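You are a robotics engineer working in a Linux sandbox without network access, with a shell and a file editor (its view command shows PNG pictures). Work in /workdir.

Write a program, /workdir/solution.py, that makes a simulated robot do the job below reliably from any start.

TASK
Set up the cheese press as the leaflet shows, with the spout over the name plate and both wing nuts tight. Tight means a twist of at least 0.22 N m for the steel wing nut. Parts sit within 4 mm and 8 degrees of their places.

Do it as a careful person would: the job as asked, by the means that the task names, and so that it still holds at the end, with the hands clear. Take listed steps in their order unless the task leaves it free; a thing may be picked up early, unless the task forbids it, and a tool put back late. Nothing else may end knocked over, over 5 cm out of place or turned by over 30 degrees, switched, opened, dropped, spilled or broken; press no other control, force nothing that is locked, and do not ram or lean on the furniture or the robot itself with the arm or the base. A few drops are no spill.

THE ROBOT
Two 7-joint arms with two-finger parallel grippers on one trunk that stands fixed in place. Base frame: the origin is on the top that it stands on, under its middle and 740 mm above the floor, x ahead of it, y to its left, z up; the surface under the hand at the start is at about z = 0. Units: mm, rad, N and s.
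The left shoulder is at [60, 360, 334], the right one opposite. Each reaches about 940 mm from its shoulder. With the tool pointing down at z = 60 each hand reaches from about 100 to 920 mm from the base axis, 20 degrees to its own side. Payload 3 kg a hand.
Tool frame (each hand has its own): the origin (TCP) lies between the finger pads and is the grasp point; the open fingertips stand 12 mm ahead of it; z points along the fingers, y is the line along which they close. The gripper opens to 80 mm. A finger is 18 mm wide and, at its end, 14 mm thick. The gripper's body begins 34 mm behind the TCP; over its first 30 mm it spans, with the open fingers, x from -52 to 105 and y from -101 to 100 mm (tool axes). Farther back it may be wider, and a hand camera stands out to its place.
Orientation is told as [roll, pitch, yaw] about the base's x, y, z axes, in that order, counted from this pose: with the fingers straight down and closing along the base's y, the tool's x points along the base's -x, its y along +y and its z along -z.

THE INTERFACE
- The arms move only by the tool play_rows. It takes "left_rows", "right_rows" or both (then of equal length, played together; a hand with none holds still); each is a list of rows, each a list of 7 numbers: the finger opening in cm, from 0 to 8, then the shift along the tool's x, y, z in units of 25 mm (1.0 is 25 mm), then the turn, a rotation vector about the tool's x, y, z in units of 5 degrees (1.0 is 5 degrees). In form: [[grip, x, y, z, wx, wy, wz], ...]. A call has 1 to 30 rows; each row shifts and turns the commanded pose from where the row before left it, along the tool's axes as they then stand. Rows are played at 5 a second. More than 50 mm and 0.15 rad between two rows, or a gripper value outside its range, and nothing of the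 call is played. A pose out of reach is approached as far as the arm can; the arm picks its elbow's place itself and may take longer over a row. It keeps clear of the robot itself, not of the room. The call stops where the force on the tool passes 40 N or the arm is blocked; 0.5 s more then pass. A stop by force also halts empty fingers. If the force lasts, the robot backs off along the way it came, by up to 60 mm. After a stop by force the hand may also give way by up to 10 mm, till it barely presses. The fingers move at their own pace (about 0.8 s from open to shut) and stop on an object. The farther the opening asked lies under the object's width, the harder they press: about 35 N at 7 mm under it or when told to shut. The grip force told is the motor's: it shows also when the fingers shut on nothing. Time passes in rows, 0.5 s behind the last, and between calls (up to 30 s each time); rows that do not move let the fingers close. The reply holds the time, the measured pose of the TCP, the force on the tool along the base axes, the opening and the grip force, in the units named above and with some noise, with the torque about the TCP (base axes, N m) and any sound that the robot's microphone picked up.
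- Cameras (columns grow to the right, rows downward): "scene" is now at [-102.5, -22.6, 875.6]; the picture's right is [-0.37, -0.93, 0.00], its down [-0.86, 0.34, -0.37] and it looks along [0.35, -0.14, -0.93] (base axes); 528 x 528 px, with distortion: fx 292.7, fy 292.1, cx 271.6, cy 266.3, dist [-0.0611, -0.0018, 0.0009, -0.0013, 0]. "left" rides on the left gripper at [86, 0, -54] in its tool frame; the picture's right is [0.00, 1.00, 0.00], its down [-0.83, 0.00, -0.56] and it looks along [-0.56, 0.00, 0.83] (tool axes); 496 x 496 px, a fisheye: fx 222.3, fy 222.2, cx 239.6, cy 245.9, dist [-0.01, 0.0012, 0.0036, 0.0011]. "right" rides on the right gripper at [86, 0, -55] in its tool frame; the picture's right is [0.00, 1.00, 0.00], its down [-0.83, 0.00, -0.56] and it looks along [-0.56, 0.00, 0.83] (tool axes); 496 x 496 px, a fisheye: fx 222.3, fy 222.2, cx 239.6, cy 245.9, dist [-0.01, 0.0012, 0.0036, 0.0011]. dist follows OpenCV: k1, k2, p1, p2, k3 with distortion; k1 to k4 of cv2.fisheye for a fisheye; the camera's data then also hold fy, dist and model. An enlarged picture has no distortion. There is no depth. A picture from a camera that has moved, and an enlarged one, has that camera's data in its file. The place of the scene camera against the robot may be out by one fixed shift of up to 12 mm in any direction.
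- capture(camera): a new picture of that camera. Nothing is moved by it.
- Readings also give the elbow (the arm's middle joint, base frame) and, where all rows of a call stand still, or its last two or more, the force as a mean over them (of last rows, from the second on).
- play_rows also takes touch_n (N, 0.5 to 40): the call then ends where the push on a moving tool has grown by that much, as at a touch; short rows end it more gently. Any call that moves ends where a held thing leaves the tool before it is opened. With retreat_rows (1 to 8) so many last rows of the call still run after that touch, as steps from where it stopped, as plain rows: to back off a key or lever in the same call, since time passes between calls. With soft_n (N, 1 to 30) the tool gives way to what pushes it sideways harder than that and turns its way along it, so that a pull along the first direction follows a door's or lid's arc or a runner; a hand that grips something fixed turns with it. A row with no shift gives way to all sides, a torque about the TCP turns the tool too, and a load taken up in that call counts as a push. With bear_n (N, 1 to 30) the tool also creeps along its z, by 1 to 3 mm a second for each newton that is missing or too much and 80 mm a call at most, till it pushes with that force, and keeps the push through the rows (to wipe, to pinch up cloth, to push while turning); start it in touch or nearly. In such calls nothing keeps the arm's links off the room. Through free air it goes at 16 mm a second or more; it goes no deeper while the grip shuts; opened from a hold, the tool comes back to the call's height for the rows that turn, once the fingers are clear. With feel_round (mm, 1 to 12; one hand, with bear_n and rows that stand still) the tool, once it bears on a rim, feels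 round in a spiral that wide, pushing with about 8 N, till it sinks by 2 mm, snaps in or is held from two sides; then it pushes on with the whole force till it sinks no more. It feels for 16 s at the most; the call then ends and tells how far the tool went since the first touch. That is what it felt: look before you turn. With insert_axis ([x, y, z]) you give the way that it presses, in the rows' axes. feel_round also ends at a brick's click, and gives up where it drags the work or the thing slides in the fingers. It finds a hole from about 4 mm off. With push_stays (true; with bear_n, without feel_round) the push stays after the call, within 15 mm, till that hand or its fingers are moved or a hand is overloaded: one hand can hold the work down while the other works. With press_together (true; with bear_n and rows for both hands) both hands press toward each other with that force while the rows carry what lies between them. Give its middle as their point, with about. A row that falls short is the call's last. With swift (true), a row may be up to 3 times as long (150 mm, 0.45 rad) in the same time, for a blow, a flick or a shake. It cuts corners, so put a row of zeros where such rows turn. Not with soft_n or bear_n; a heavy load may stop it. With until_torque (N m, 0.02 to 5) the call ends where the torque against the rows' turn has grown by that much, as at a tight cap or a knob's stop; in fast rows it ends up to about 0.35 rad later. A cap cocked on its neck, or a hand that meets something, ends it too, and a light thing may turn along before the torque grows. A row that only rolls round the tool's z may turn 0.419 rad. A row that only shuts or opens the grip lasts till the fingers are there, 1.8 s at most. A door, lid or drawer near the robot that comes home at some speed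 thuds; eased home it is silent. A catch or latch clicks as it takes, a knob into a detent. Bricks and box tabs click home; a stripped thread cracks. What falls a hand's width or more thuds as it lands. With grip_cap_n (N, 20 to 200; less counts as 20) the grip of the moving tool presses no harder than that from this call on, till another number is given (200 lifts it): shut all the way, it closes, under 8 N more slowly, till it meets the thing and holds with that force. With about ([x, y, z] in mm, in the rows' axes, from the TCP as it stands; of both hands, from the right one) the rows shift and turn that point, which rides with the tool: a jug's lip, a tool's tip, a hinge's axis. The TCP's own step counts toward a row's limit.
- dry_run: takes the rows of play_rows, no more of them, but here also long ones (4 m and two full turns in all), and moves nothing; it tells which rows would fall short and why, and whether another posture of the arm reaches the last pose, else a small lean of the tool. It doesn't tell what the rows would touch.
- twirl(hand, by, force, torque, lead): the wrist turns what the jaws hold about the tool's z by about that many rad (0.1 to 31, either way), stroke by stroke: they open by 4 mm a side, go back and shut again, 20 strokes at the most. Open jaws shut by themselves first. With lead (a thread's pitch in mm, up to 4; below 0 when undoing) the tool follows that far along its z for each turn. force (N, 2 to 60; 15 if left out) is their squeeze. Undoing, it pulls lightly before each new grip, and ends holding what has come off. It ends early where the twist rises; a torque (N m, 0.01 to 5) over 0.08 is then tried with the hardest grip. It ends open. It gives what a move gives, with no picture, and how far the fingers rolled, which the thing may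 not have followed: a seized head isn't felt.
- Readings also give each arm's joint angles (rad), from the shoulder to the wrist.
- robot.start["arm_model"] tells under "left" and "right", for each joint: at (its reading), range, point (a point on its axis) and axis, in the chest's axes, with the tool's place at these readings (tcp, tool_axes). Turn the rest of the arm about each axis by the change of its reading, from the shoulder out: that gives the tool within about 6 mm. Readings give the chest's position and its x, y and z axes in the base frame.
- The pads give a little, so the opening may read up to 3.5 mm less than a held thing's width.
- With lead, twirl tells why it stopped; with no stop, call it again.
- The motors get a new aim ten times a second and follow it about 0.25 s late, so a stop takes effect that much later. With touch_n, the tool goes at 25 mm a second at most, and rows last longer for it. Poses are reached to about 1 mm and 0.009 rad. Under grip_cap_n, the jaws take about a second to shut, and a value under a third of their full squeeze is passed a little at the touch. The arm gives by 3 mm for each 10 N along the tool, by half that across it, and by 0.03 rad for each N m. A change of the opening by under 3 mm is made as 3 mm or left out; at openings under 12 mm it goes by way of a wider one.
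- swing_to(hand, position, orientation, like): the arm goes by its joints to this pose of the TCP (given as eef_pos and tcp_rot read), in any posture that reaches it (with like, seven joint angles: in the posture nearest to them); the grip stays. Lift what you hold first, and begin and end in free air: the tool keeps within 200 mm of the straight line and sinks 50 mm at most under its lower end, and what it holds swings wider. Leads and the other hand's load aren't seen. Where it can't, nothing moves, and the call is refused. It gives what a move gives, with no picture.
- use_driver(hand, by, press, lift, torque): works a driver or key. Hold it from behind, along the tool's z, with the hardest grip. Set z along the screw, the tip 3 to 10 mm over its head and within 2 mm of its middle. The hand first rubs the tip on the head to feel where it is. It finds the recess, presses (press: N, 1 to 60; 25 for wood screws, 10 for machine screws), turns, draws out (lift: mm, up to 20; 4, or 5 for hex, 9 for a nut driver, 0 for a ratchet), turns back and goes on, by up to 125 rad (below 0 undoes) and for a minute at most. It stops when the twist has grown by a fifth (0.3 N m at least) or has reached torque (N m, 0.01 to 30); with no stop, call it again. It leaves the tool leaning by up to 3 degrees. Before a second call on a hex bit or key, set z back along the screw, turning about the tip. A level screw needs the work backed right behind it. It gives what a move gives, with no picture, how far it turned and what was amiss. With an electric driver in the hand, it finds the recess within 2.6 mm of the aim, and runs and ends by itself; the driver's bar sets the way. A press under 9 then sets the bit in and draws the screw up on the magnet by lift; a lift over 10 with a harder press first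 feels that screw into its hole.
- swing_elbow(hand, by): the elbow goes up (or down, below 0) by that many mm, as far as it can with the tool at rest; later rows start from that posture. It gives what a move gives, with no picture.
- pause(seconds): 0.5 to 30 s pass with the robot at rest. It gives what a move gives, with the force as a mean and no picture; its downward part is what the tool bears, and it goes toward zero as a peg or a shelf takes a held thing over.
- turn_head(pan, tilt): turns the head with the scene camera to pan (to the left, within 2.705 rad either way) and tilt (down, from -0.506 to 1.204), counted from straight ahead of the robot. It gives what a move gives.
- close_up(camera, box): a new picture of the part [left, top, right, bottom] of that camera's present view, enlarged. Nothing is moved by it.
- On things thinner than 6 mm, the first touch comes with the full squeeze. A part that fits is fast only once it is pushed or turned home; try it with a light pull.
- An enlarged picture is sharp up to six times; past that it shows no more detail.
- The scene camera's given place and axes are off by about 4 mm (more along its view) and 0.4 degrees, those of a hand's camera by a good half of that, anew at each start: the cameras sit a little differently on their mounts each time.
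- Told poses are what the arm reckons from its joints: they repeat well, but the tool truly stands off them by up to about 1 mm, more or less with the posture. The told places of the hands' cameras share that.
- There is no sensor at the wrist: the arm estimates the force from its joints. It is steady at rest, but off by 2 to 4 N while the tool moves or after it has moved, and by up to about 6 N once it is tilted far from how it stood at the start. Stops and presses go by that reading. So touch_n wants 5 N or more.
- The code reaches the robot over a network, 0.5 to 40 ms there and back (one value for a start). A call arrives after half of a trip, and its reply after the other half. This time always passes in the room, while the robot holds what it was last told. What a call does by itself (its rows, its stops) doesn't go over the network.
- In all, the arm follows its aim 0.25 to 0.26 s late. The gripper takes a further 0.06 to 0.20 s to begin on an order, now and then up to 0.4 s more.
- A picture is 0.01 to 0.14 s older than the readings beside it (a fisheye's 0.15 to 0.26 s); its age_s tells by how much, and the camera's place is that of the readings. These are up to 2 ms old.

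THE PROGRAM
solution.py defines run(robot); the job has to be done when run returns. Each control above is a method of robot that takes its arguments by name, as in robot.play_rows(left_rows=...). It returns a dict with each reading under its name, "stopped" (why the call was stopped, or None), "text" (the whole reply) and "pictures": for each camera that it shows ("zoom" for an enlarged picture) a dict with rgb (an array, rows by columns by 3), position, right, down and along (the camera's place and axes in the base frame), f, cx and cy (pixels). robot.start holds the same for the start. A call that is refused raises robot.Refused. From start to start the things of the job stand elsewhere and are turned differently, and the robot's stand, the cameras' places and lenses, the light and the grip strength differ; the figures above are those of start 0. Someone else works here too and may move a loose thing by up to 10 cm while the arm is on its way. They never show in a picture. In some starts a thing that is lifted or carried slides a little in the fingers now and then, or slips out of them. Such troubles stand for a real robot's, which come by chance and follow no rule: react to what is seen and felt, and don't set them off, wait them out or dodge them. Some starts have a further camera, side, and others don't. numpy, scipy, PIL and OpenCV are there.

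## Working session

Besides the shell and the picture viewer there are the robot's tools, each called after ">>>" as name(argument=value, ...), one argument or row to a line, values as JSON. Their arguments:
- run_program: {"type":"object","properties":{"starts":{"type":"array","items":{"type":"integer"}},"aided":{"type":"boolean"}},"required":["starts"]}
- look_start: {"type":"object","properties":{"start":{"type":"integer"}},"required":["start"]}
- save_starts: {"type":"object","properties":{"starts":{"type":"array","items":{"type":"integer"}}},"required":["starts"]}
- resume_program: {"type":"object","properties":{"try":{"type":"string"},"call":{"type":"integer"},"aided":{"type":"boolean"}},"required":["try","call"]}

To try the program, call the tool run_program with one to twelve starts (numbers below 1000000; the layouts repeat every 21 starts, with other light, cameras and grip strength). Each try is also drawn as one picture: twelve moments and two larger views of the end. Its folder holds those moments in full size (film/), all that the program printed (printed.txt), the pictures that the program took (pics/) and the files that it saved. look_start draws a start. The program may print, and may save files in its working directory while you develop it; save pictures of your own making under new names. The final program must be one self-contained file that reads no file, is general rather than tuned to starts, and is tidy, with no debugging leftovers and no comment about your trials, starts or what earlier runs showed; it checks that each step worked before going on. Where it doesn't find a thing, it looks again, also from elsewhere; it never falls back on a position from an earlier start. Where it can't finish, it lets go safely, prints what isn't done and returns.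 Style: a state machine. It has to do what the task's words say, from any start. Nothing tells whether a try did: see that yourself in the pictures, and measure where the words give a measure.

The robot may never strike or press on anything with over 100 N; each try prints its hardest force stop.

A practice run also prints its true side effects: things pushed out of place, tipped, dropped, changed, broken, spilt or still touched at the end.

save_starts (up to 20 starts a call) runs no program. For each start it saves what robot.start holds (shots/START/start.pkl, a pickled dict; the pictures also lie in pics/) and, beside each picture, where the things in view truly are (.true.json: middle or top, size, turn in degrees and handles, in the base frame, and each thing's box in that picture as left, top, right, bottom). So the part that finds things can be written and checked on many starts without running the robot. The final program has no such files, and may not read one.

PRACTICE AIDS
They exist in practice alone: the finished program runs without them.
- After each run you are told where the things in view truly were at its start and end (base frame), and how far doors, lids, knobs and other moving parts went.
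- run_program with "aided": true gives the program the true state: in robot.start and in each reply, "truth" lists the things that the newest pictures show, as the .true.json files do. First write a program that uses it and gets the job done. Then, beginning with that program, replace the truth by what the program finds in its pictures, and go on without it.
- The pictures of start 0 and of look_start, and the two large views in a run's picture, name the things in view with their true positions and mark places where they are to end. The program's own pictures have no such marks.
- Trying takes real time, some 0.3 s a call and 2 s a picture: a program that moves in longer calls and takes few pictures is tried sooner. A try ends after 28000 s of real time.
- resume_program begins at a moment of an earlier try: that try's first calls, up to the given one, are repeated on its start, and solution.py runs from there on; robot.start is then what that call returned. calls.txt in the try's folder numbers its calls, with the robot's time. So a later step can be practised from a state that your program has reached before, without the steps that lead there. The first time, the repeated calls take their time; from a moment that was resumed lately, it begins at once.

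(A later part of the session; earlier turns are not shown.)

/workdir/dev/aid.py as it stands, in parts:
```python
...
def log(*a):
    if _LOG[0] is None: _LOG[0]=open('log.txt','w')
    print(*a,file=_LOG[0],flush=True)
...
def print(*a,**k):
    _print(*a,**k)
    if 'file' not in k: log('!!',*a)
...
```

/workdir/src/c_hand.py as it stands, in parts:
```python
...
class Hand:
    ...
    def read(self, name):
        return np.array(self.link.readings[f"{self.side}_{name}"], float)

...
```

```bash
cd /workdir && for r in 036_start71 036_start65 036_start82 035_start4; do echo == $r; awk '/STATE choose.*placed [78]/{p=1} p' runs/$r/log.txt | grep -E "^=plan|^=grip|^!!|left the tool|=let_in" | cut -c1-210 | head -42; done
```

```text
== 036_start71
=plan wing nut right cost 4.1 (0.7 0.0) press grasp [ 0.  5. 16.] lean 1.57 [ 0.3   0.21 -0.79  2.6   0.37  0.41  1.6 ] [ 1.35  0.29  0.02  2.2  -0.39  2.18 -0.22]
=grip wing nut [0.77, 0.76, 0.72, 0.75, 0.43, 0.36, 0.73, 0.48, 0.72] [-16.2  -1.    4.9] at [ 421.5 -593.7   97.9] err [-3.5 -1.7 -0.1] yaw 128/131.0 tilt 90/90
  #445 swing r t450.1 p[460.8, -554.8, 124.7] r[-0.004, -0.002, -2.251] F[1.2, -2.2, -0.8] T[0.16, 0.03, 0.18] g0.0/20  ['heard: thud', 'stopped (right hand): the held thing left the tool; the commanded pose is
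!! carry: the right arm was hindered: stopped (right hand): the held thing left the tool; the commanded pose is now the measured one
=plan wing nut right cost 8.4 (0.5 3.0) RELAY grasp [-1.  8.  9.] lean 1.57 [-0.67  0.18  0.31  2.65  0.03  0.16 -0.36] [ 1.24  0.41 -0.3   2.26  0.24  0.32  0.01]
!! grasp: the jaws missed the wing nut
=plan wing nut right cost 8.7 (0.8 3.0) RELAY grasp [-1.  8.  9.] lean 1.57 [-0.29  0.17 -0.03  2.63  0.29  0.17 -0.52] [ 1.25  0.41 -0.3   2.26  0.23  0.32  0.06]
=grip wing nut [0.74, 0.63, 0.57, 0.54, 0.46, 0.34, 0.67, 0.53, 0.49] [5.4 7.2 6.8] at [ 489.  -520.8   98.1] err [-3.   0.2  0.1] yaw 4/-169.0 tilt 91/93
=grip wing nut [0.63, 0.57, 0.49, 0.53, 0.37, 0.54, 0.54, 0.58] [4.6 7.6 7. ] at [410.2  90.4  98. ] err [-1.8 -0.6  0. ] yaw 49/-124.0 tilt 91/92
=plan wing nut right cost 4.3 (0.8 0.1) press grasp [ 0.  5. 16.] lean 1.57 [ 1.53  0.53 -0.62  2.11  0.51  0.65 -2.06] [ 1.76  0.31 -0.4   2.21 -0.36  2.15 -0.32]
=plan wing nut right cost 6.4 (0.5 0.0) press grasp [-2.  5. 16.] lean 1.57 [ 0.9   0.43  0.    2.14  0.    0.58 -1.66] [ 1.28  0.32  0.02  2.16 -0.29  2.22 -0.17]
=grip wing nut [0.76, 0.74, 0.74, 0.67, 0.34, 0.37, 0.7, 0.72, 0.71] [-16.1   0.3   4.6] at [410.4  92.6  98.6] err [-1.6  0.6  0.6] yaw 59/-123.0 tilt 90/90
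  #590 swing r t594.9 p[361.2, 65.7, 213.0] r[0.16, 0.159, 2.422] F[-0.4, -1.0, -1.6] T[0.18, 0.0, 0.2] g0.0/23  ['heard: thud', 'stopped (right hand): the held thing left the tool; the commanded pose is now th
!! carry: the right arm was hindered: stopped (right hand): the held thing left the tool; the commanded pose is now the measured one
=plan wing nut right cost 3.1 (0.0 0.0) press grasp [ 0.  5. 16.] lean 1.57 [ 0.65  0.42  0.34  2.18 -0.26  0.57  0.13] [ 1.35  0.29  0.02  2.2  -0.38  2.19 -0.22]
=grip wing nut [0.48, 0.53, 0.43, 0.48, 0.46, 0.33, 0.48, 0.44, 0.62] [-18.2   0.8   2.2] at [360.3 119.5  97.9] err [-1.7 -0.5  0.9] yaw -29/150.0 tilt 104/118
=grip wing nut [0.71, 0.57, 0.72, 0.39, 0.28, 0.57, 0.52, 0.77] [-19.3   0.7   0. ] at [ 196.4 -111.8  264.5] err [-0.6  0.2 -1.5] yaw 7/-173.0 tilt 14/14
!! seat: the press is not where it was seen
=grip wing nut [0.78, 0.76, 0.78, 0.32, 0.28, 0.77, 0.55, 0.75] [-19.3   0.7   0. ] at [ 195.7 -112.1  344.3] err [-1.3  0.9 -1.7] yaw 6/-173.0 tilt 14/14
=grip wing nut [0.69, 0.68, 0.72, 0.7, 0.27, 0.7, 0.73, 0.7] [-20.1   0.9   0.8] at [500.    0.1  97.4] err [ 0.   1.1 -0.6] yaw -29/151.0 tilt 90/90
=plan wing nut right cost 4.8 (1.4 0.0) press grasp [ 0.  5. 16.] lean 1.57 [ 1.51  0.59 -0.81  2.14  0.69  0.69 -0.99] [ 1.35  0.29  0.02  2.2  -0.38  2.19 -0.22]
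=plan wing nut right cost 7.4 (1.4 0.3) press grasp [ 2.  5. 16.] lean 1.57 [ 1.51  0.59 -0.81  2.14  0.69  0.69 -0.81] [ 1.58  0.37 -0.4   2.12 -0.13  2.23 -0.22]
=grip wing nut [0.74, 0.73, 0.72, 0.67, 0.37, 0.32, 0.69, 0.38, 0.71] [-15.5   0.7   4.8] at [496.7  -0.3  97.8] err [-1.3 -0.3 -0.2] yaw -32/149.0 tilt 90/90
  #703 swing r t703.8 p[275.7, 25.1, 230.6] r[0.173, 0.735, 1.435] F[0.2, -1.3, 0.8] T[0.22, -0.12, 0.1] g0.0/23  ['heard: thud', 'stopped (right hand): the held thing left the tool; the commanded pose is now t
!! carry: the right arm was hindered: stopped (right hand): the held thing left the tool; the commanded pose is now the measured one
=plan wing nut right cost 8.1 (1.6 0.1) press grasp [-2.  6. 16.] lean 1.25 [ 1.76  0.23 -0.32  2.45  0.7   0.63 -2.29] [ 1.68  0.13 -0.4   2.26 -0.24  1.98 -0.23]
=grip wing nut [0.76, 0.68, 0.51, 0.49, 0.45, 0.38, 0.53, 0.51, 0.64] [-14.6  -0.3  11. ] at [ 95.5 100.9  98. ] err [-1.5 -0.1 -0. ] yaw 90/-90.0 tilt 90/90
=grip wing nut [0.69, 0.47, 0.41, 0.42, 0.34, 0.5, 0.5, 0.59] [-13.7   0.6  10.7] at [ 195.2 -110.3  267.2] err [-0.8  0.7 -1.8] yaw -23/160.0 tilt 2/0
=grip wing nut [0.67, 0.51, 0.46, 0.39, 0.36, 0.57, 0.55, 0.63] [-13.7   0.6  10.7] at [ 216.7 -132.1  245. ] err [-0.3  0.9 -2. ] yaw -24/160.0 tilt 0/2
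=grip wing nut [0.7, 0.48, 0.52, 0.43, 0.35, 0.55, 0.48, 0.67] [-13.7   0.6  10.7] at [ 179.  -108.9  245.4] err [-0.   1.1 -1.6] yaw -24/160.0 tilt 0/2
=let_in wing nut True foot 210.9
!! choose: no arm can move the wing nut
=plan wing nut right cost 18.1 (8.2 3.2) RELAY grasp [-0.  7. 16.] lean 1.28 [ 1.2   0.35 -0.66  2.8  -2.51 -0.44 -0.47] [-0.07  0.78  0.9   1.85 -0.77  1.2  -3.1 ]
=grip wing nut [0.72, 0.63, 0.39, 0.55, 0.34, 0.28, 0.59, 0.43, 0.56] [-12.5  -5.8  10.8] at [ 150.6 -245.3   58.1] err [-3.4 -0.3 -0.9] yaw 98/99.0 tilt 90/90
  #827 swing r t826.3 p[512.7, 7.9, 125.9] r[0.042, -0.257, -1.909] F[0.8, -1.0, -1.4] T[0.15, 0.07, 0.09] g0.0/23  ['heard: thud', 'stopped (right hand): the held thing left the tool; the commanded pose is now
!! carry: the right arm was hindered: stopped (right hand): the held thing left the tool; the commanded pose is now the measured one
=plan wing nut left cost 3.5 (0.0 0.1) press grasp [ 0.  7. 16.] lean 1.25 [ 1.02  0.45 -0.43  2.31  0.34  0.13  0.12] [ 1.37  0.99 -0.43  0.95 -0.27  2.37 -0.65]
!! approach: the wing nut is not where it was seen
=plan wing nut right cost 3.3 (0.1 0.0) press grasp [ 0.  7. 16.] lean 1.25 [ 0.79  0.59 -0.06  1.91 -0.48  0.5   1.34] [ 0.68  0.5  -0.    1.68  0.06  2.21  0.05]
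!! approach: the wing nut is not where it was seen
!! survey: the left arm was hindered: stopped (left hand): the force on the tool passed its limit at 132 N (the readings are from after the stop); the commanded pose is now the measured one
!! survey: the left arm was hindered: stopped (left hand): the force on the tool passed its limit at 79 N (the readings are from after the stop); the commanded pose is now the measured one
== 036_start65
=plan wing nut left cost 4.1 (0.5 0.3) press grasp [ 0.  5. 16.] lean 1.57 [ 0.89  0.76  0.37  1.61 -0.34  0.83 -1.68] [0.37 1.01 0.41 1.12 0.73 2.25 0.92]
=grip wing nut [0.74, 0.68, 0.67, 0.65, 0.38, 0.37, 0.67, 0.47, 0.66] [-18.1  -0.4   5.3] at [ 302.9 -286.    98.3] err [-3.1 -0.  -0.7] yaw 89/93.0 tilt 89/90
=grip wing nut [0.71, 0.43, 0.67, 0.42, 0.43, 0.43, 0.51, 0.66] [-18.1  -0.4   5.3] at [410.4 -93.3 266.5] err [-1.6 -0.3 -1.5] yaw -90/-90.0 tilt 0/4
=grip wing nut [0.65, 0.43, 0.61, 0.39, 0.39, 0.46, 0.46, 0.64] [-17.2  -0.4   3.8] at [ 410.2 -111.4  247.2] err [ 0.2 -0.4 -0.8] yaw -90/-90.0 tilt 1/4
=grip wing nut [0.71, 0.62, 0.67, 0.43, 0.41, 0.67, 0.52, 0.67] [-17.5   0.3   4.2] at [410.4 -74.9 246.2] err [ 0.4  0.1 -0.8] yaw -89/-90.0 tilt 2/4
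=let_in wing nut True foot 210.5
=plan wing nut right cost 5.8 (1.6 0.0) press grasp [-0. -8. 17.] lean 1.00 [-1.05 -0.14  0.03  2.93  0.45  0.87  0.27] [ 1.01  0.08  0.    2.2  -0.02  1.87 -3.16]
=grip wing nut [0.84, 0.83, 0.84, 0.81, 0.52, 0.17, 0.8, 0.84, 0.81] [11.1  0.  15.5] at [ 220.6 -527.7   98.1] err [ 0.6 -1.7  0.1] yaw 172/-7.0 tilt 90/90
  #495 swing r t489.4 p[412.2, -336.9, 254.2] r[-0.002, 0.089, 1.6] F[-2.3, -1.0, 1.0] T[0.2, -0.05, 0.02] g1.2/0  ['heard: thud', 'stopped (right hand): the held thing left the tool; the commanded pose is now 
!! carry: the right arm was hindered: stopped (right hand): the held thing left the tool; the commanded pose is now the measured one
=plan wing nut left cost 5.8 (2.2 0.5) press grasp [ 0.  5. 16.] lean 1.57 [ 1.07  0.72  0.    1.62  0.    0.8  -0.28] [0.75 1.09 0.66 1.04 0.07 2.66 0.64]
=plan wing nut left cost 8.0 (1.2 0.0) press grasp [ 2. -5. 16.] lean 1.57 [ 1.06  0.72  0.    1.62  0.    0.8  -3.44] [ 0.99  1.03  0.36  0.98 -0.06  2.74 -2.89]
=grip wing nut [0.76, 0.81, 0.46, 0.56, 0.43, 0.35, 0.77, 0.78, 0.66] [16.7 -0.4  4.1] at [ 397.9 -250.3   98.9] err [-0.1 -0.3  0.9] yaw 12/-168.0 tilt 89/90
=grip wing nut [0.76, 0.71, 0.52, 0.7, 0.33, 0.72, 0.72, 0.68] [17.9 -0.4  3.9] at [232.7 -91.7 265.7] err [-0.3 -0.7 -0.3] yaw -1/178.0 tilt 2/1
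=grip wing nut [0.74, 0.63, 0.57, 0.51, 0.4, 0.72, 0.72, 0.7] [17.9 -0.4  3.9] at [251.  -83.2 245.5] err [-0.  -1.2 -0.5] yaw -8/171.0 tilt 0/2
=grip wing nut [0.78, 0.42, 0.58, 0.44, 0.42, 0.74, 0.73, 0.75] [17.9 -0.4  3.9] at [216.4 -91.3 245.4] err [-0.6 -1.3 -0.6] yaw -8/171.0 tilt 0/2
  #566 play_ l t553.6 p[236.1, -93.9, 231.0] r[0.846, -1.529, 0.95] F[-3.5, 4.9, 3.9] T[-0.53, -0.07, -0.19] g19.9/0 {'touch_n': 6.0} ['stopped in row 7 (left hand): the held thing left the tool; the commanded 
!! seat: the left arm was hindered: stopped in row 7 (left hand): the held thing left the tool; the commanded pose is now the measured one
  #568 play_ l t557.1 p[236.1, -94.1, 261.6] r[0.786, -1.527, 1.009] F[-3.3, 4.9, 2.2] T[-0.31, 0.06, -0.31] g0.0/30  ['stopped in row 3 (left hand): the held thing left the tool; the commanded pose is now the 
!! carry: the wing nut has slipped out
!! survey: the left arm was hindered: stopped (left hand): the force on the tool passed its limit at 67 N (the readings are from after the stop); the commanded pose is now the measured one
!! survey: the left arm was hindered: stopped (left hand): the force on the tool passed its limit at 77 N (the readings are from after the stop); the commanded pose is now the measured one
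!! survey: the left arm was hindered: stopped (left hand): the force on the tool passed its limit at 169 N (the readings are from after the stop); the commanded pose is now the measured one
!! survey: the left arm was hindered: stopped (left hand): the force on the tool passed its limit at 65 N (the readings are from after the stop); the commanded pose is now the measured one
!! survey: the left arm was hindered: stopped (left hand): the force on the tool passed its limit at 74 N (the readings are from after the stop); the commanded pose is now the measured one
!! survey: the left arm was hindered: stopped (left hand): the force on the tool passed its limit at 66 N (the readings are from after the stop); the commanded pose is now the measured one
!! survey: the left arm was hindered: stopped (left hand): the force on the tool passed its limit at 66 N (the readings are from after the stop); the commanded pose is now the measured one
!! Not done: the wing nut is not in place; the wing nuts are not known to be tight
== 036_start82
=plan wing nut left cost 5.8 (1.6 0.1) press grasp [-0. -8. 17.] lean 1.00 [ 0.94  1.2   0.54  1.03 -1.09  0.6  -2.27] [ 0.95  0.23  0.41  2.01  0.01  1.92 -3.02]
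=grip wing nut [0.83, 0.83, 0.84, 0.34, 0.83, 0.19, 0.82, 0.82, 0.82] [10.5  0.5 14.9] at [ 332.7 -459.3   98.5] err [-1.3 -0.3  0.5] yaw 36/-144.0 tilt 90/91
=grip wing nut [0.81, 0.77, 0.8, 0.8, 0.16, 0.8, 0.79, 0.77] [10.5  0.5 14.9] at [134.3  -2.8 266.5] err [-0.7 -0.8 -0.5] yaw 17/-163.0 tilt 0/1
=grip wing nut [0.79, 0.78, 0.79, 0.78, 0.17, 0.78, 0.81, 0.76] [10.5  0.5 14.9] at [162.1   3.6 245.1] err [-0.9 -0.4 -0.9] yaw 17/-163.0 tilt 0/1
=grip wing nut [0.83, 0.82, 0.32, 0.81, 0.23, 0.8, 0.83, 0.78] [10.5  0.5 14.9] at [116.6 -11.1 245.3] err [-0.4 -0.1 -0.7] yaw 17/-163.0 tilt 0/1
=let_in wing nut False foot 219.3
=grip wing nut [0.82, 0.79, 0.8, 0.78, 0.2, 0.78, 0.82, 0.77] [10.5  0.5 14.9] at [158.3  10.7 245.3] err [-0.7 -0.3 -0.7] yaw 17/-162.0 tilt 0/1
=grip wing nut [0.82, 0.3, 0.8, 0.8, 0.23, 0.79, 0.83, 0.77] [10.5  0.5 14.9] at [112.8  -3.3 244.7] err [-1.2 -0.3 -0.3] yaw 17/-162.0 tilt 0/1
=let_in wing nut False foot 219.3
=grip wing nut [0.81, 0.82, 0.81, 0.8, 0.19, 0.8, 0.84, 0.77] [10.5  0.5 14.9] at [130.6   0.4 245.4] err [-0.4 -0.6 -0.6] yaw 17/-162.0 tilt 0/2
=let_in wing nut False foot 219.1
=grip wing nut [0.8, 0.28, 0.8, 0.79, 0.29, 0.78, 0.84, 0.76] [10.5  0.5 14.9] at [131.7   1.7 245.2] err [-1.3 -0.3 -0.8] yaw 17/-163.0 tilt 0/2
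=let_in wing nut False foot 218.9
=grip wing nut [0.8, 0.82, 0.8, 0.79, 0.19, 0.79, 0.84, 0.75] [10.5  0.5 14.9] at [131.9  -0.  245.9] err [-1.1 -0.  -0.1] yaw 18/-162.0 tilt 0/2
=let_in wing nut False foot 219.1
=grip wing nut [0.78, 0.26, 0.78, 0.77, 0.22, 0.77, 0.81, 0.74] [10.5  0.5 14.9] at [160.7  11.4 245.3] err [-0.3 -0.6 -0.7] yaw 17/-163.0 tilt 0/3
=grip wing nut [0.82, 0.32, 0.81, 0.72, 0.24, 0.8, 0.83, 0.74] [10.5  0.5 14.9] at [115.4  -2.6 244.9] err [-0.6 -0.6 -1.1] yaw 17/-163.0 tilt 0/3
=let_in wing nut False foot 218.9
=grip wing nut [0.77, 0.62, 0.79, 0.76, 0.17, 0.78, 0.8, 0.71] [10.5  0.5 14.9] at [158.8  10.1 245. ] err [-1.2  0.1 -1. ] yaw 17/-163.0 tilt 0/3
=grip wing nut [0.81, 0.28, 0.8, 0.61, 0.28, 0.8, 0.84, 0.67] [10.4  0.6 14.1] at [113.1  -4.6 245.8] err [-0.9 -0.6 -0.2] yaw 17/-163.0 tilt 2/3
=let_in wing nut False foot 219.6
!! seat: the wing nut does not go in
=grip wing nut [0.85, 0.85, 0.3, 0.84, 0.19, 0.81, 0.86, 0.79] [10.4  0.6 14.1] at [132.5  -0.3 317.5] err [-0.5 -0.3 -0.5] yaw 17/-163.0 tilt 0/0
=grip wing nut [0.87, 0.87, 0.83, 0.87, 0.19, 0.85, 0.86, 0.81] [11.2  0.9 13.6] at [134.1  -6.2 265.5] err [ 0.1 -1.2 -0.5] yaw 47/-133.0 tilt 1/1
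=grip wing nut [0.87, 0.86, 0.87, 0.87, 0.19, 0.86, 0.86, 0.81] [11.2  0.9 13.6] at [155.5  16.5 245.7] err [-0.5 -1.5 -0.3] yaw 47/-133.0 tilt 0/1
=grip wing nut [0.86, 0.28, 0.87, 0.87, 0.19, 0.86, 0.86, 0.82] [11.2  0.9 13.6] at [135.6 -23.2 245.5] err [-0.4 -1.2 -0.5] yaw 47/-133.0 tilt 0/1
=let_in wing nut True foot 210.7
=plan wing nut left cost 1.5 (0.1 1.0) press grasp [ 0.  0. 22.] lean 0.00 [ 1.46 -0.47 -0.1   2.7  -0.06  0.91 -2.48] [ 1.47 -0.47 -0.1   2.7  -0.06  0.91 -1.44]
=grip wing nut [0.75, 0.69, 0.46, 0.69, 0.57, 0.23, 0.68, 0.54, 0.69] [ 0.5  1.1 21.4] at [134.4  -5.6 266.4] err [ 0.4 -1.6  0.4] yaw 49/-133.0 tilt 0/1
=grip wing nut [0.71, 0.43, 0.72, 0.75, 0.25, 0.74, 0.54, 0.76] [ 0.5  1.1 21.4] at [135.   -5.6 266.4] err [ 1.  -1.6  0.4] yaw 77/-105.0 tilt 0/1
=grip wing nut [0.74, 0.46, 0.73, 0.48, 0.27, 0.76, 0.53, 0.77] [ 0.9  1.4 21. ] at [148.6  38.2 245.5] err [ 0.6 -1.8  0.5] yaw 76/-105.0 tilt 3/1
=grip wing nut [0.74, 0.48, 0.73, 0.57, 0.27, 0.69, 0.52, 0.77] [ 0.9  1.4 21. ] at [129.8 -21.4 245.4] err [ 0.8 -1.4  0.4] yaw 76/-105.0 tilt 3/1
=let_in wing nut True foot 210.5
=plan wing nut right cost 5.6 (0.2 3.1) RELAY grasp [0. 5. 9.] lean 1.57 [0.43 0.2  0.   2.53 0.   0.42 0.32] [ 0.67  0.24  0.    2.45 -0.    0.45  0.56]
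=grip wing nut [0.72, 0.6, 0.56, 0.59, 0.58, 0.33, 0.61, 0.64, 0.46] [0.4 8.3 4. ] at [ 480.6 -168.8   99.1] err [-0.4  1.2  0.1] yaw 8/8.0 tilt 90/90
=grip wing nut [0.67, 0.45, 0.71, 0.36, 0.24, 0.53, 0.68, 0.48] [-0.8  8.3  4.2] at [441.4 -59.5 100.2] err [1.4 1.5 0.2] yaw 8/8.0 tilt 90/90
=plan wing nut right cost 3.7 (0.5 0.1) press grasp [ 0.  5. 16.] lean 1.57 [ 0.01  0.29  0.61  2.45 -0.36  0.48 -0.8 ] [0.45 0.76 0.39 1.52 0.56 2.26 0.67]
=plan wing nut right cost 6.4 (0.4 0.1) press grasp [ 2.  5. 16.] lean 1.57 [ 0.01  0.29  0.6   2.46 -0.36  0.47 -0.75] [0.51 0.83 0.39 1.4  0.46 2.37 0.65]
=grip wing nut [0.74, 0.73, 0.74, 0.72, 0.3, 0.27, 0.72, 0.32, 0.73] [-16.3   0.3   4.5] at [436.1 -60.   98.1] err [-0.9  1.   0.1] yaw 5/6.0 tilt 90/90
=grip wing nut [0.75, 0.73, 0.6, 0.31, 0.32, 0.69, 0.4, 0.73] [-15.5   0.1   3.8] at [304.1  46.5 267.1] err [ 0.1  0.5 -0.9] yaw -44/-47.0 tilt 1/0
=grip wing nut [0.75, 0.77, 0.53, 0.31, 0.3, 0.72, 0.4, 0.73] [-15.5   0.1   3.8] at [311.   32.2 245.6] err [-0.   0.2 -0.4] yaw -43/-46.0 tilt 0/1
=grip wing nut [0.73, 0.38, 0.5, 0.37, 0.35, 0.7, 0.43, 0.69] [-15.5   0.1   3.8] at [295.3  64.4 245.5] err [ 0.3  0.4 -0.5] yaw -43/-46.0 tilt 0/1
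== 035_start4
=plan wing nut right cost 4.2 (0.9 0.0) press grasp [ 0.  7. 16.] lean 1.25 [-0.6  -0.08 -0.    2.86  0.44  0.61 -2.64] [-0.09  0.02 -0.01  2.4   0.44  1.91  0.3 ]
=grip wing nut [0.77, 0.74, 0.52, 0.48, 0.48, 0.48, 0.62, 0.58, 0.72] [-13.   -0.1  10.5] at [ 327.3 -513.2   98.6] err [-0.7  0.8 -0.4] yaw 5/4.0 tilt 91/90
=grip wing nut [0.7, 0.48, 0.49, 0.47, 0.44, 0.68, 0.6, 0.68] [-11.7  -0.2  10. ] at [ 324.3 -287.8  267.4] err [ 0.3 -0.8  0.4] yaw -120/-120.0 tilt 0/1
=grip wing nut [0.69, 0.42, 0.45, 0.41, 0.4, 0.69, 0.58, 0.69] [-11.7  -0.2  10. ] at [ 333.  -273.4  245.4] err [ 0.  -1.4  0.4] yaw -121/-121.0 tilt 0/1
=let_in wing nut True foot 210.8
=plan wing nut right cost 19.6 (9.3 3.3) RELAY grasp [ 0.  7. 16.] lean 1.27 [ 0.83  0.47 -0.99  2.79 -2.43 -0.5  -0.94] [ 0.03  0.57  0.96  2.21 -0.78  1.02 -3.25]
=grip wing nut [0.79, 0.68, 0.43, 0.59, 0.42, 0.34, 0.58, 0.53, 0.66] [-13.5  -0.7  11. ] at [ 210.8 -364.1   58.4] err [-2.2 -0.1 -0.6] yaw 95/95.0 tilt 90/90
=grip wing nut [0.74, 0.45, 0.57, 0.43, 0.4, 0.61, 0.56, 0.74] [-12.8  -1.   10.8] at [470.2   0.5  98.5] err [-0.8 -0.5 -0.5] yaw 139/139.0 tilt 89/90
=plan wing nut right cost 2.9 (0.0 0.0) press grasp [ 0.  7. 16.] lean 1.25 [ 0.73  0.5  -0.    1.95 -0.04  1.01 -3.23] [ 0.86  0.35  0.01  1.92 -0.19  2.11 -0.15]
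=plan wing nut right cost 5.7 (0.0 0.0) press grasp [ 2.  6. 16.] lean 1.25 [ 0.73  0.5  -0.    1.95 -0.04  1.01 -3.22] [ 0.72  0.36 -0.    1.9   0.06  2.13  0.05]
=grip wing nut [0.76, 0.76, 0.56, 0.52, 0.49, 0.38, 0.6, 0.56, 0.74] [-12.7  -1.   10.2] at [473.6   0.5  98. ] err [1.6 1.5 0. ] yaw 134/138.0 tilt 92/90
=grip wing nut [0.59, 0.43, 0.54, 0.37, 0.38, 0.42, 0.4, 0.54] [-14.2  -0.5   9.6] at [ 325.9 -112.3  265.1] err [1.9 0.7 0.1] yaw -31/-33.0 tilt 1/4
=grip wing nut [0.68, 0.46, 0.47, 0.45, 0.39, 0.62, 0.54, 0.67] [-13.5   0.2   9.8] at [ 309.  -111.1  246.4] err [2.  0.9 1.4] yaw -30/-32.0 tilt 1/4
  #599 play_ r t624.1 p[332.4, -109.3, 250.0] r[0.047, 1.316, 0.764] F[3.7, -0.1, -1.8] T[0.06, 0.18, 0.03] g7.6/0  ['heard: thud', 'stopped in row 1 (right hand): the held thing left the tool; the commanded po
!! seat: the right arm was hindered: stopped in row 1 (right hand): the held thing left the tool; the commanded pose is now the measured one
=plan wing nut right cost 6.9 (3.6 0.1) press grasp [ 0.  5. 16.] lean 1.57 [ 1.61 -0.   -0.48  2.83 -0.    0.31 -0.08] [ 1.46  0.44 -0.38  2.03 -0.54  2.12 -0.48]
!! approach: no arm can get there
=plan wing nut right cost 6.8 (3.5 0.1) press grasp [ 0.  5. 16.] lean 1.57 [ 0.76 -0.    0.37  2.83  0.    0.31 -0.09] [0.07 0.47 0.38 1.99 0.5  2.15 0.47]
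=plan wing nut right cost 8.2 (2.2 0.2) press grasp [-2.  5. 16.] lean 1.57 [ 0.64 -0.    0.48  2.83  0.01  0.31 -0.19] [ 1.39  0.49 -0.38  1.95 -0.45  2.19 -0.46]
=grip wing nut [0.75, 0.71, 0.71, 0.66, 0.36, 0.36, 0.69, 0.38, 0.68] [-16.3   0.1   4.3] at [220.5 -25.6  98.8] err [0.5 0.4 0.8] yaw -13/165.0 tilt 90/90
=grip wing nut [0.75, 0.45, 0.71, 0.43, 0.31, 0.43, 0.49, 0.7] [-16.7  -0.1   3.5] at [ 327.  -109.8  266.1] err [ 1.   1.2 -0.9] yaw -29/154.0 tilt 1/2
=grip wing nut [0.76, 0.74, 0.57, 0.41, 0.4, 0.74, 0.46, 0.74] [-16.7  -0.1   3.5] at [ 310.2 -109.5  245.6] err [ 1.2  1.5 -1.4] yaw -29/154.0 tilt 0/1
=let_in wing nut True foot 210.8
  #875 play_ l t1022.1 p[326.4, -111.8, 223.6] r[-0.005, 0.002, -2.955] F[0.8, 1.0, -1.4] T[-0.26, 0.0, 0.1] g20.5/0 {'until_torque': 0.45} ['stopped in row 6 (left hand): the held thing left the tool; the comm
!! The cheese press is set up, and both wing nuts are tight.
```

```bash
cd /workdir && cat > /tmp/g.py <<'E'
import sys,glob,re
for run in sorted(glob.glob('runs/03[56]_start*')):
    try: L=open(run+'/log.txt').read().splitlines()
    except: continue
    cur=None; kind=''; state=''; ref=''
    for l in L:
        if l.startswith('STATE'): state=l.split()[1]
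        if l.startswith('=refit'): kind=l.split()[1]; ref=l
        if l.startswith('=plan'): lean=re.search(r'grasp (\[.*?\]) lean (\S+)',l).groups()
        m=re.search(r'#\d+ (\w+) \w t([\d.]+) .* g([\d.]+)/(\d+)',l)
        if m and kind=='wing':
            g,f=float(m.group(3)),int(m.group(4))
            if cur is None and state=='grasp' and f>10: cur=[run[5:],'z'+re.search(r'at \[.*?([\d.]+) ?\]',ref).group(1),lean[0].replace(' ',''),'F%d'%f,'%.1f'%g]
            elif cur is not None:
                if 'left the tool' in l or g<10: print(*cur,'LOST',state); cur=None
                elif f<5: print(*cur); cur=None
                elif abs(g-float(cur[-1].lstrip('s')))>0.15: cur.append(('s' if m.group(1)=='swing' else '')+'%.1f'%g)
E
python3 /tmp/g.py | cut -c1-130
```

```text
035_start1 z8.4 [0.5.16.] F44 40.8
035_start1 z8.4 [-0.-5.16.] F44 41.0
035_start10 z8.4 [0.7.16.] F43 41.1
035_start10 z8.4 [0.5.16.] F43 40.7
035_start13 z8.4 [0.7.16.] F30 41.1
035_start3 z8.4 [0.5.9.] F30 14.6
035_start3 z8.5 [2.5.16.] F30 39.8 39.4
035_start3 z8.4 [0.7.9.] F30 15.1
035_start3 z8.5 [2.5.16.] F30 39.8 39.6
035_start4 z8.4 [0.7.16.] F31 41.2
035_start4 z8.4 [0.7.16.] F31 41.2
035_start4 z8.5 [2.6.16.] F31 39.8 LOST seat
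035_start4 z8.5 [-2.5.16.] F31 39.8
035_start5 z8.4 [0.5.16.] F31 41.0 LOST grasp
035_start5 z8.4 [0.5.16.] F31 41.0
035_start5 z8.4 [0.5.16.] F31 41.2
035_start9 z8.4 [-0.-8.19.] F42 40.9
035_start9 z8.4 [0.5.16.] F42 40.7
036_start65 z8.4 [0.5.16.] F38 40.8
036_start65 z8.4 [-0.-8.17.] F38 41.0 LOST carry
036_start65 z8.5 [2.-5.16.] F38 39.6 s38.9 LOST seat
036_start69 z8.4 [0.7.16.] F36 41.1
036_start69 z8.4 [0.7.16.] F35 41.1
036_start70 z8.4 [0.7.16.] F33 41.2
036_start70 z8.4 [0.7.16.] F33 41.2
036_start71 z8.4 [0.5.16.] F29 41.2 LOST carry
036_start71 z8.5 [-1.8.9.] F30 10.6
036_start71 z8.5 [-1.8.9.] F29 16.2 15.8
036_start71 z8.5 [-2.5.16.] F29 39.9 LOST carry
036_start71 z8.4 [0.5.16.] F29 41.2
036_start71 z8.5 [2.5.16.] F29 39.9 LOST carry
036_start71 z8.5 [-2.6.16.] F29 39.9
036_start71 z8.4 [-0.7.16.] F29 41.2 LOST carry
036_start74 z8.4 [-0.-7.16.] F34 41.2
036_start75 z8.4 [-0.-5.16.] F31 40.9 s40.7 s40.9 40.7
036_start75 z8.4 [0.5.16.] F31 40.9 s40.7 40.9
036_start75 z8.4 [0.5.16.] F31 41.1
036_start77 z8.4 [0.5.16.] F31 40.9
036_start77 z8.4 [0.5.16.] F31 40.9
036_start79 z8.4 [0.7.16.] F34 41.1
036_start79 z8.4 [-0.-5.16.] F34 41.1
036_start80 z8.4 [0.7.16.] F41 41.0
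036_start80 z8.4 [-0.-8.19.] F41 41.0
036_start81 z8.4 [0.7.16.] F40 41.0
036_start81 z8.4 [0.7.16.] F40 41.0 41.2 41.0
036_start82 z8.4 [-0.-8.17.] F34 41.0
036_start82 z220.4 [0.0.22.] F34 41.0
036_start82 z8.4 [0.5.9.] F34 14.2
036_start82 z8.5 [2.5.16.] F34 39.8 LOST seat
```

```bash
cd /workdir && n=$(grep -n "!!" runs/036_start81/log.txt | head -1 | cut -d: -f1); sed -n "$((n-14)),$((n+22))p" runs/036_start81/log.txt | cut -c1-330; grep "!!" runs/036_start81/log.txt | cut -c1-200 | uniq -c
```

```text
  #173 play_ l t198.3 p[474.7, -249.3, 130.8] r[0.003, 0.002, -0.525] F[0.2, -1.7, 1.3] T[0.2, 0.04, 0.02] g65.7/0    
  #175 pic 52 {'camera': 'left'}
  #176 pic 53 {'camera': 'left', 'box': [191, 177, 291, 277]}
   locate m0.81 n103 moved [3.5 0.9 0. ] 0.0deg
=refit pusher True m0.81 n103 at [ 478.4 -248.4   26. ] err [-0.6  0.6  0. ] yaw -30/93.0 tilt 0/0
  #177 play_ l t200.2 p[478.3, -248.2, 130.8] r[0.003, 0.002, -0.525] F[-1.7, -2.1, 1.6] T[0.26, -0.19, -0.12] g65.7/0    
  #178 play_ l t203.1 p[478.4, -248.3, 74.4] r[0.003, 0.002, -0.525] F[-1.9, -1.6, 1.1] T[0.23, 0.0, 0.07] g65.7/0 {'touch_n': 8}   
  #180 pic 54 {'camera': 'left'}
  #181 pic 55 {'camera': 'left', 'box': [182, 212, 301, 331]}
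   locate m0.15 n103 moved [ 0.8 -6.9  0. ] 0.0deg
   locate m0.16 n103 moved [ 0.8 -7.2  0. ] 0.0deg
   locate m0.10 n103 moved [ 31.4 -34.2  -0. ] -99.2deg
=refit pusher False m0.11 n103 at [ 478.4 -248.4   26. ] err [-23.6  87.6   0. ] yaw -30/90.0 tilt 0/0
   cpu approach 1.2
!! approach: the pusher is not where it was seen
STATE recover call 181 t204 placed 3 setbacks 1
  #183 play_ l t209.1 p[478.4, -248.7, 154.6] r[0.003, 0.002, -0.525] F[-0.7, -0.3, 1.3] T[-0.02, -0.02, -0.06] g65.7/0    
   cpu recover 0.0
STATE survey call 183 t209 placed 3 setbacks 1
  #184 swing l t211.7 p[438.8, 101.5, 487.9] r[-0.121, 0.511, -1.106] F[-2.2, -3.0, 0.7] T[0.31, -0.32, -0.23] g65.7/0   qerr 0.02 [ 0.82  0.04 -0.17  1.58 -0.11  2.03 -0.45]
  #185 swing l t213.7 p[409.8, 360.3, 621.9] r[0.0, 0.345, 0.002] F[-0.4, -2.1, 1.6] T[0.23, -0.25, -0.24] g65.7/0   qerr 0.00 [ 0.   -0.28 -0.    1.57  0.    2.2   0.  ]
  #187 pic 56 {'camera': 'left'}
  #188 pic 57 {'camera': 'left', 'box': [46, 81, 182, 217]}
  #189 pic 58 {'camera': 'left', 'box': [144, 75, 283, 214]}
  #190 pic 59 {'camera': 'left', 'box': [252, 76, 390, 214]}
  #191 pic 60 {'camera': 'left', 'box': [56, 192, 180, 317]}
  #192 pic 61 {'camera': 'left', 'box': [143, 184, 283, 324]}
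  #193 pic 62 {'camera': 'left', 'box': [256, 190, 385, 319]}
  #194 swing r t217.8 p[410.1, -359.9, 621.1] r[0.0, 0.347, 0.005] F[0.3, 0.4, 0.0] T[0.08, 0.2, 0.11] g45.0/0   qerr 0.03 [-0.03 -0.28  0.02  1.57  0.    2.2  -0.01]
  #196 pic 63 {'camera': 'right'}
  #197 pic 64 {'camera': 'right', 'box': [296, 81, 433, 217]}
  #198 pic 65 {'camera': 'right', 'box': [195, 74, 335, 214]}
  #199 pic 66 {'camera': 'right', 'box': [87, 75, 226, 214]}
  #200 pic 67 {'camera': 'right', 'box': [298, 192, 423, 317]}
  #201 pic 68 {'camera': 'right', 'box': [195, 184, 335, 325]}
  #202 pic 69 {'camera': 'right', 'box': [92, 190, 221, 319]}
=press True at [ 231.1 -176.7  111.1] err [-2.9  1.3  1.1] yaw -1/0.0 tilt 0/0
      1 !! approach: the pusher is not where it was seen
      1 !! tighten: the right arm was hindered: stopped in row 2 (left hand): the arm was blocked (arm near the other arm); the commanded pose is now the measured one
      9 !! survey: the right arm was hindered: stopped in row 1 (left hand): the arm was blocked (arm near the other arm); the commanded pose is now the measured one
      1 !! give up: the right arm was hindered: stopped in row 1 (left hand): the arm was blocked (arm near the other arm); the commanded pose is now the measured one
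      1 !! Not done: the wing nuts are not known to be tight
```

```bash
cd /workdir && n=$(grep -n "!!" runs/036_start74/log.txt | head -1 | cut -d: -f1); sed -n "$((n-34)),$((n+12))p" runs/036_start74/log.txt | cut -c1-260
```

```text
   cpu check 0.2
STATE choose call 423 t422 placed 8 setbacks 0
=plan wing nut left cost 16.8 (5.0 6.7) RELAY grasp [-0.  8.  9.] lean 1.73 [ 0.8   0.66  0.58  2.11  0.11  0.02 -0.81] [ 0.69  0.54  0.01  1.88  0.2   1.25 -2.89]
   cpu choose 2.0
STATE approach call 423 t422 placed 8 setbacks 0
  #424 swing l t425.5 p[138.4, -50.7, 375.7] r[-0.211, -1.147, 2.15] F[-0.1, 1.1, 0.8] T[-0.02, 0.02, 0.16] g56.3/0   qerr 0.02 [ 0.95  0.36  0.43  1.62  0.08  2.33 -2.8 ]
  #425 swing l t427.4 p[296.4, -87.4, 195.4] r[-0.066, -0.576, 2.662] F[-0.9, -0.4, 1.3] T[-0.1, -0.09, 0.1] g56.3/0   qerr 0.03 [ 0.71  0.37  0.32  1.92  0.12  1.4  -2.66]
  #426 swing l t430.6 p[181.7, -284.9, 105.9] r[-0.002, -0.548, -1.895] F[-1.4, 0.2, -2.2] T[-0.02, -0.04, 0.04] g56.3/0   qerr 0.03 [ 0.81  0.66  0.57  2.1   0.14  0.02 -0.83]
  #427 play_ l t431.3 p[181.6, -284.9, 105.9] r[-0.002, -0.548, -1.897] F[-1.4, 0.3, -2.3] T[-0.03, -0.04, 0.05] g56.3/0    
  #429 pic 139 {'camera': 'left'}
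  #430 pic 140 {'camera': 'left', 'box': [190, 124, 279, 213]}
   locate m0.71 n88 moved [-0.4  2.1  0. ] 1.1deg
=refit wing nut True m0.71 n88 at [ 178.8 -283.6    8.4] err [ 0.8 -0.6 -0.6] yaw -90/-90.0 tilt 90/90
  #431 play_ l t433.2 p[180.9, -282.7, 105.9] r[-0.002, -0.548, -1.88] F[-1.1, -0.3, -1.1] T[0.12, -0.04, -0.01] g56.3/0    
  #432 play_ l t436.3 p[181.7, -283.2, 42.0] r[-0.002, -0.548, -1.881] F[-2.0, 0.3, -0.7] T[-0.13, -0.17, 0.21] g56.3/0 {'touch_n': 8}   
  #434 pic 141 {'camera': 'left'}
  #435 pic 142 {'camera': 'left', 'box': [188, 224, 273, 309]}
   locate m0.71 n80 moved [ 0.  -2.4  0. ] 0.0deg
=refit wing nut True m0.71 n80 at [ 178.8 -286.     8.4] err [ 0.8 -3.  -0.6] yaw -90/-90.0 tilt 90/90
   cpu approach 0.5
STATE grasp call 435 t437 placed 8 setbacks 0
  #436 play_ l t438.2 p[181.1, -284.9, 41.9] r[-0.002, -0.548, -1.88] F[-2.5, 0.7, -0.9] T[-0.14, -0.09, 0.15] g56.3/0    
  #437 play_ l t438.9 p[181.1, -285.8, 42.0] r[-0.002, -0.548, -1.88] F[-2.3, 0.5, -0.9] T[-0.11, -0.02, 0.14] g56.3/0    
  #438 play_ l t440.8 p[181.5, -284.8, 15.5] r[-0.002, -0.548, -1.88] F[-1.5, 0.4, -0.5] T[-0.15, -0.15, 0.19] g56.3/0 {'touch_n': 6.0}   
  #439 play_ l t442.1 p[181.4, -285.0, 15.5] r[-0.002, -0.548, -1.88] F[-1.5, 0.5, -0.3] T[-0.16, -0.15, 0.19] g15.8/34    
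  #441 pic 143 {'camera': 'left'}
  #442 pic 144 {'camera': 'left', 'box': [188, 277, 274, 364]}
  #443 play_ l t445.2 p[181.0, -284.4, 106.3] r[-0.002, -0.548, -1.88] F[-1.1, 1.3, -2.6] T[-0.14, 0.01, -0.13] g15.8/34    
   cpu grasp 0.2
STATE carry call 443 t445 placed 8 setbacks 0
  #445 pic 145 {'camera': 'left'}
  #446 pic 146 {'camera': 'left', 'box': [176, 268, 282, 373]}
=grip wing nut [0.64, 0.61, 0.56, 0.52, 0.54, 0.47, 0.58, 0.63, 0.5] [6.6 7.  4.6] at [ 177.5 -285.8   98.2] err [ 2.5 -3.8 -0.8] yaw -78/-81.0 tilt 92/91
   cpu carry 0.2
!! carry: there is no way to put the wing nut down
STATE recover call 446 t446 placed 8 setbacks 1
  #448 play_ l t451.7 p[181.5, -284.7, 244.1] r[-0.002, -0.548, -1.88] F[-2.7, 1.6, -1.6] T[-0.13, -0.08, 0.05] g15.5/34  ['left hand out of reach, approached as far as the arm can: row 11 (row 11: the arm would meet the other arm; short by 15.0 mm and 0']  
   cpu recover 0.0
STATE carry call 448 t452 placed 8 setbacks 1
  #450 pic 147 {'camera': 'left'}
  #451 pic 148 {'camera': 'left', 'box': [175, 267, 281, 373]}
=grip wing nut [0.61, 0.42, 0.47, 0.41, 0.39, 0.5, 0.61, 0.5] [6.6 7.  4.6] at [ 177.9 -286.1  236.2] err [ 1.9 -4.1  0.2] yaw -78/-81.0 tilt 92/91
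   cpu carry 0.2
!! carry: there is no way to put the wing nut down
STATE recover call 451 t453 placed 8 setbacks 2
  #453 play_ l t456.1 p[181.4, -284.7, 243.9] r[-0.002, -0.548, -1.88] F[-2.5, 1.4, -1.4] T[-0.11, -0.07, 0.05] g15.5/34  ['left hand out of reach, approached as far as the arm can: row 1 (row 1: the arm would meet the other arm; short by 7.0 mm and 0.0 ']  
   cpu recover 0.0
```

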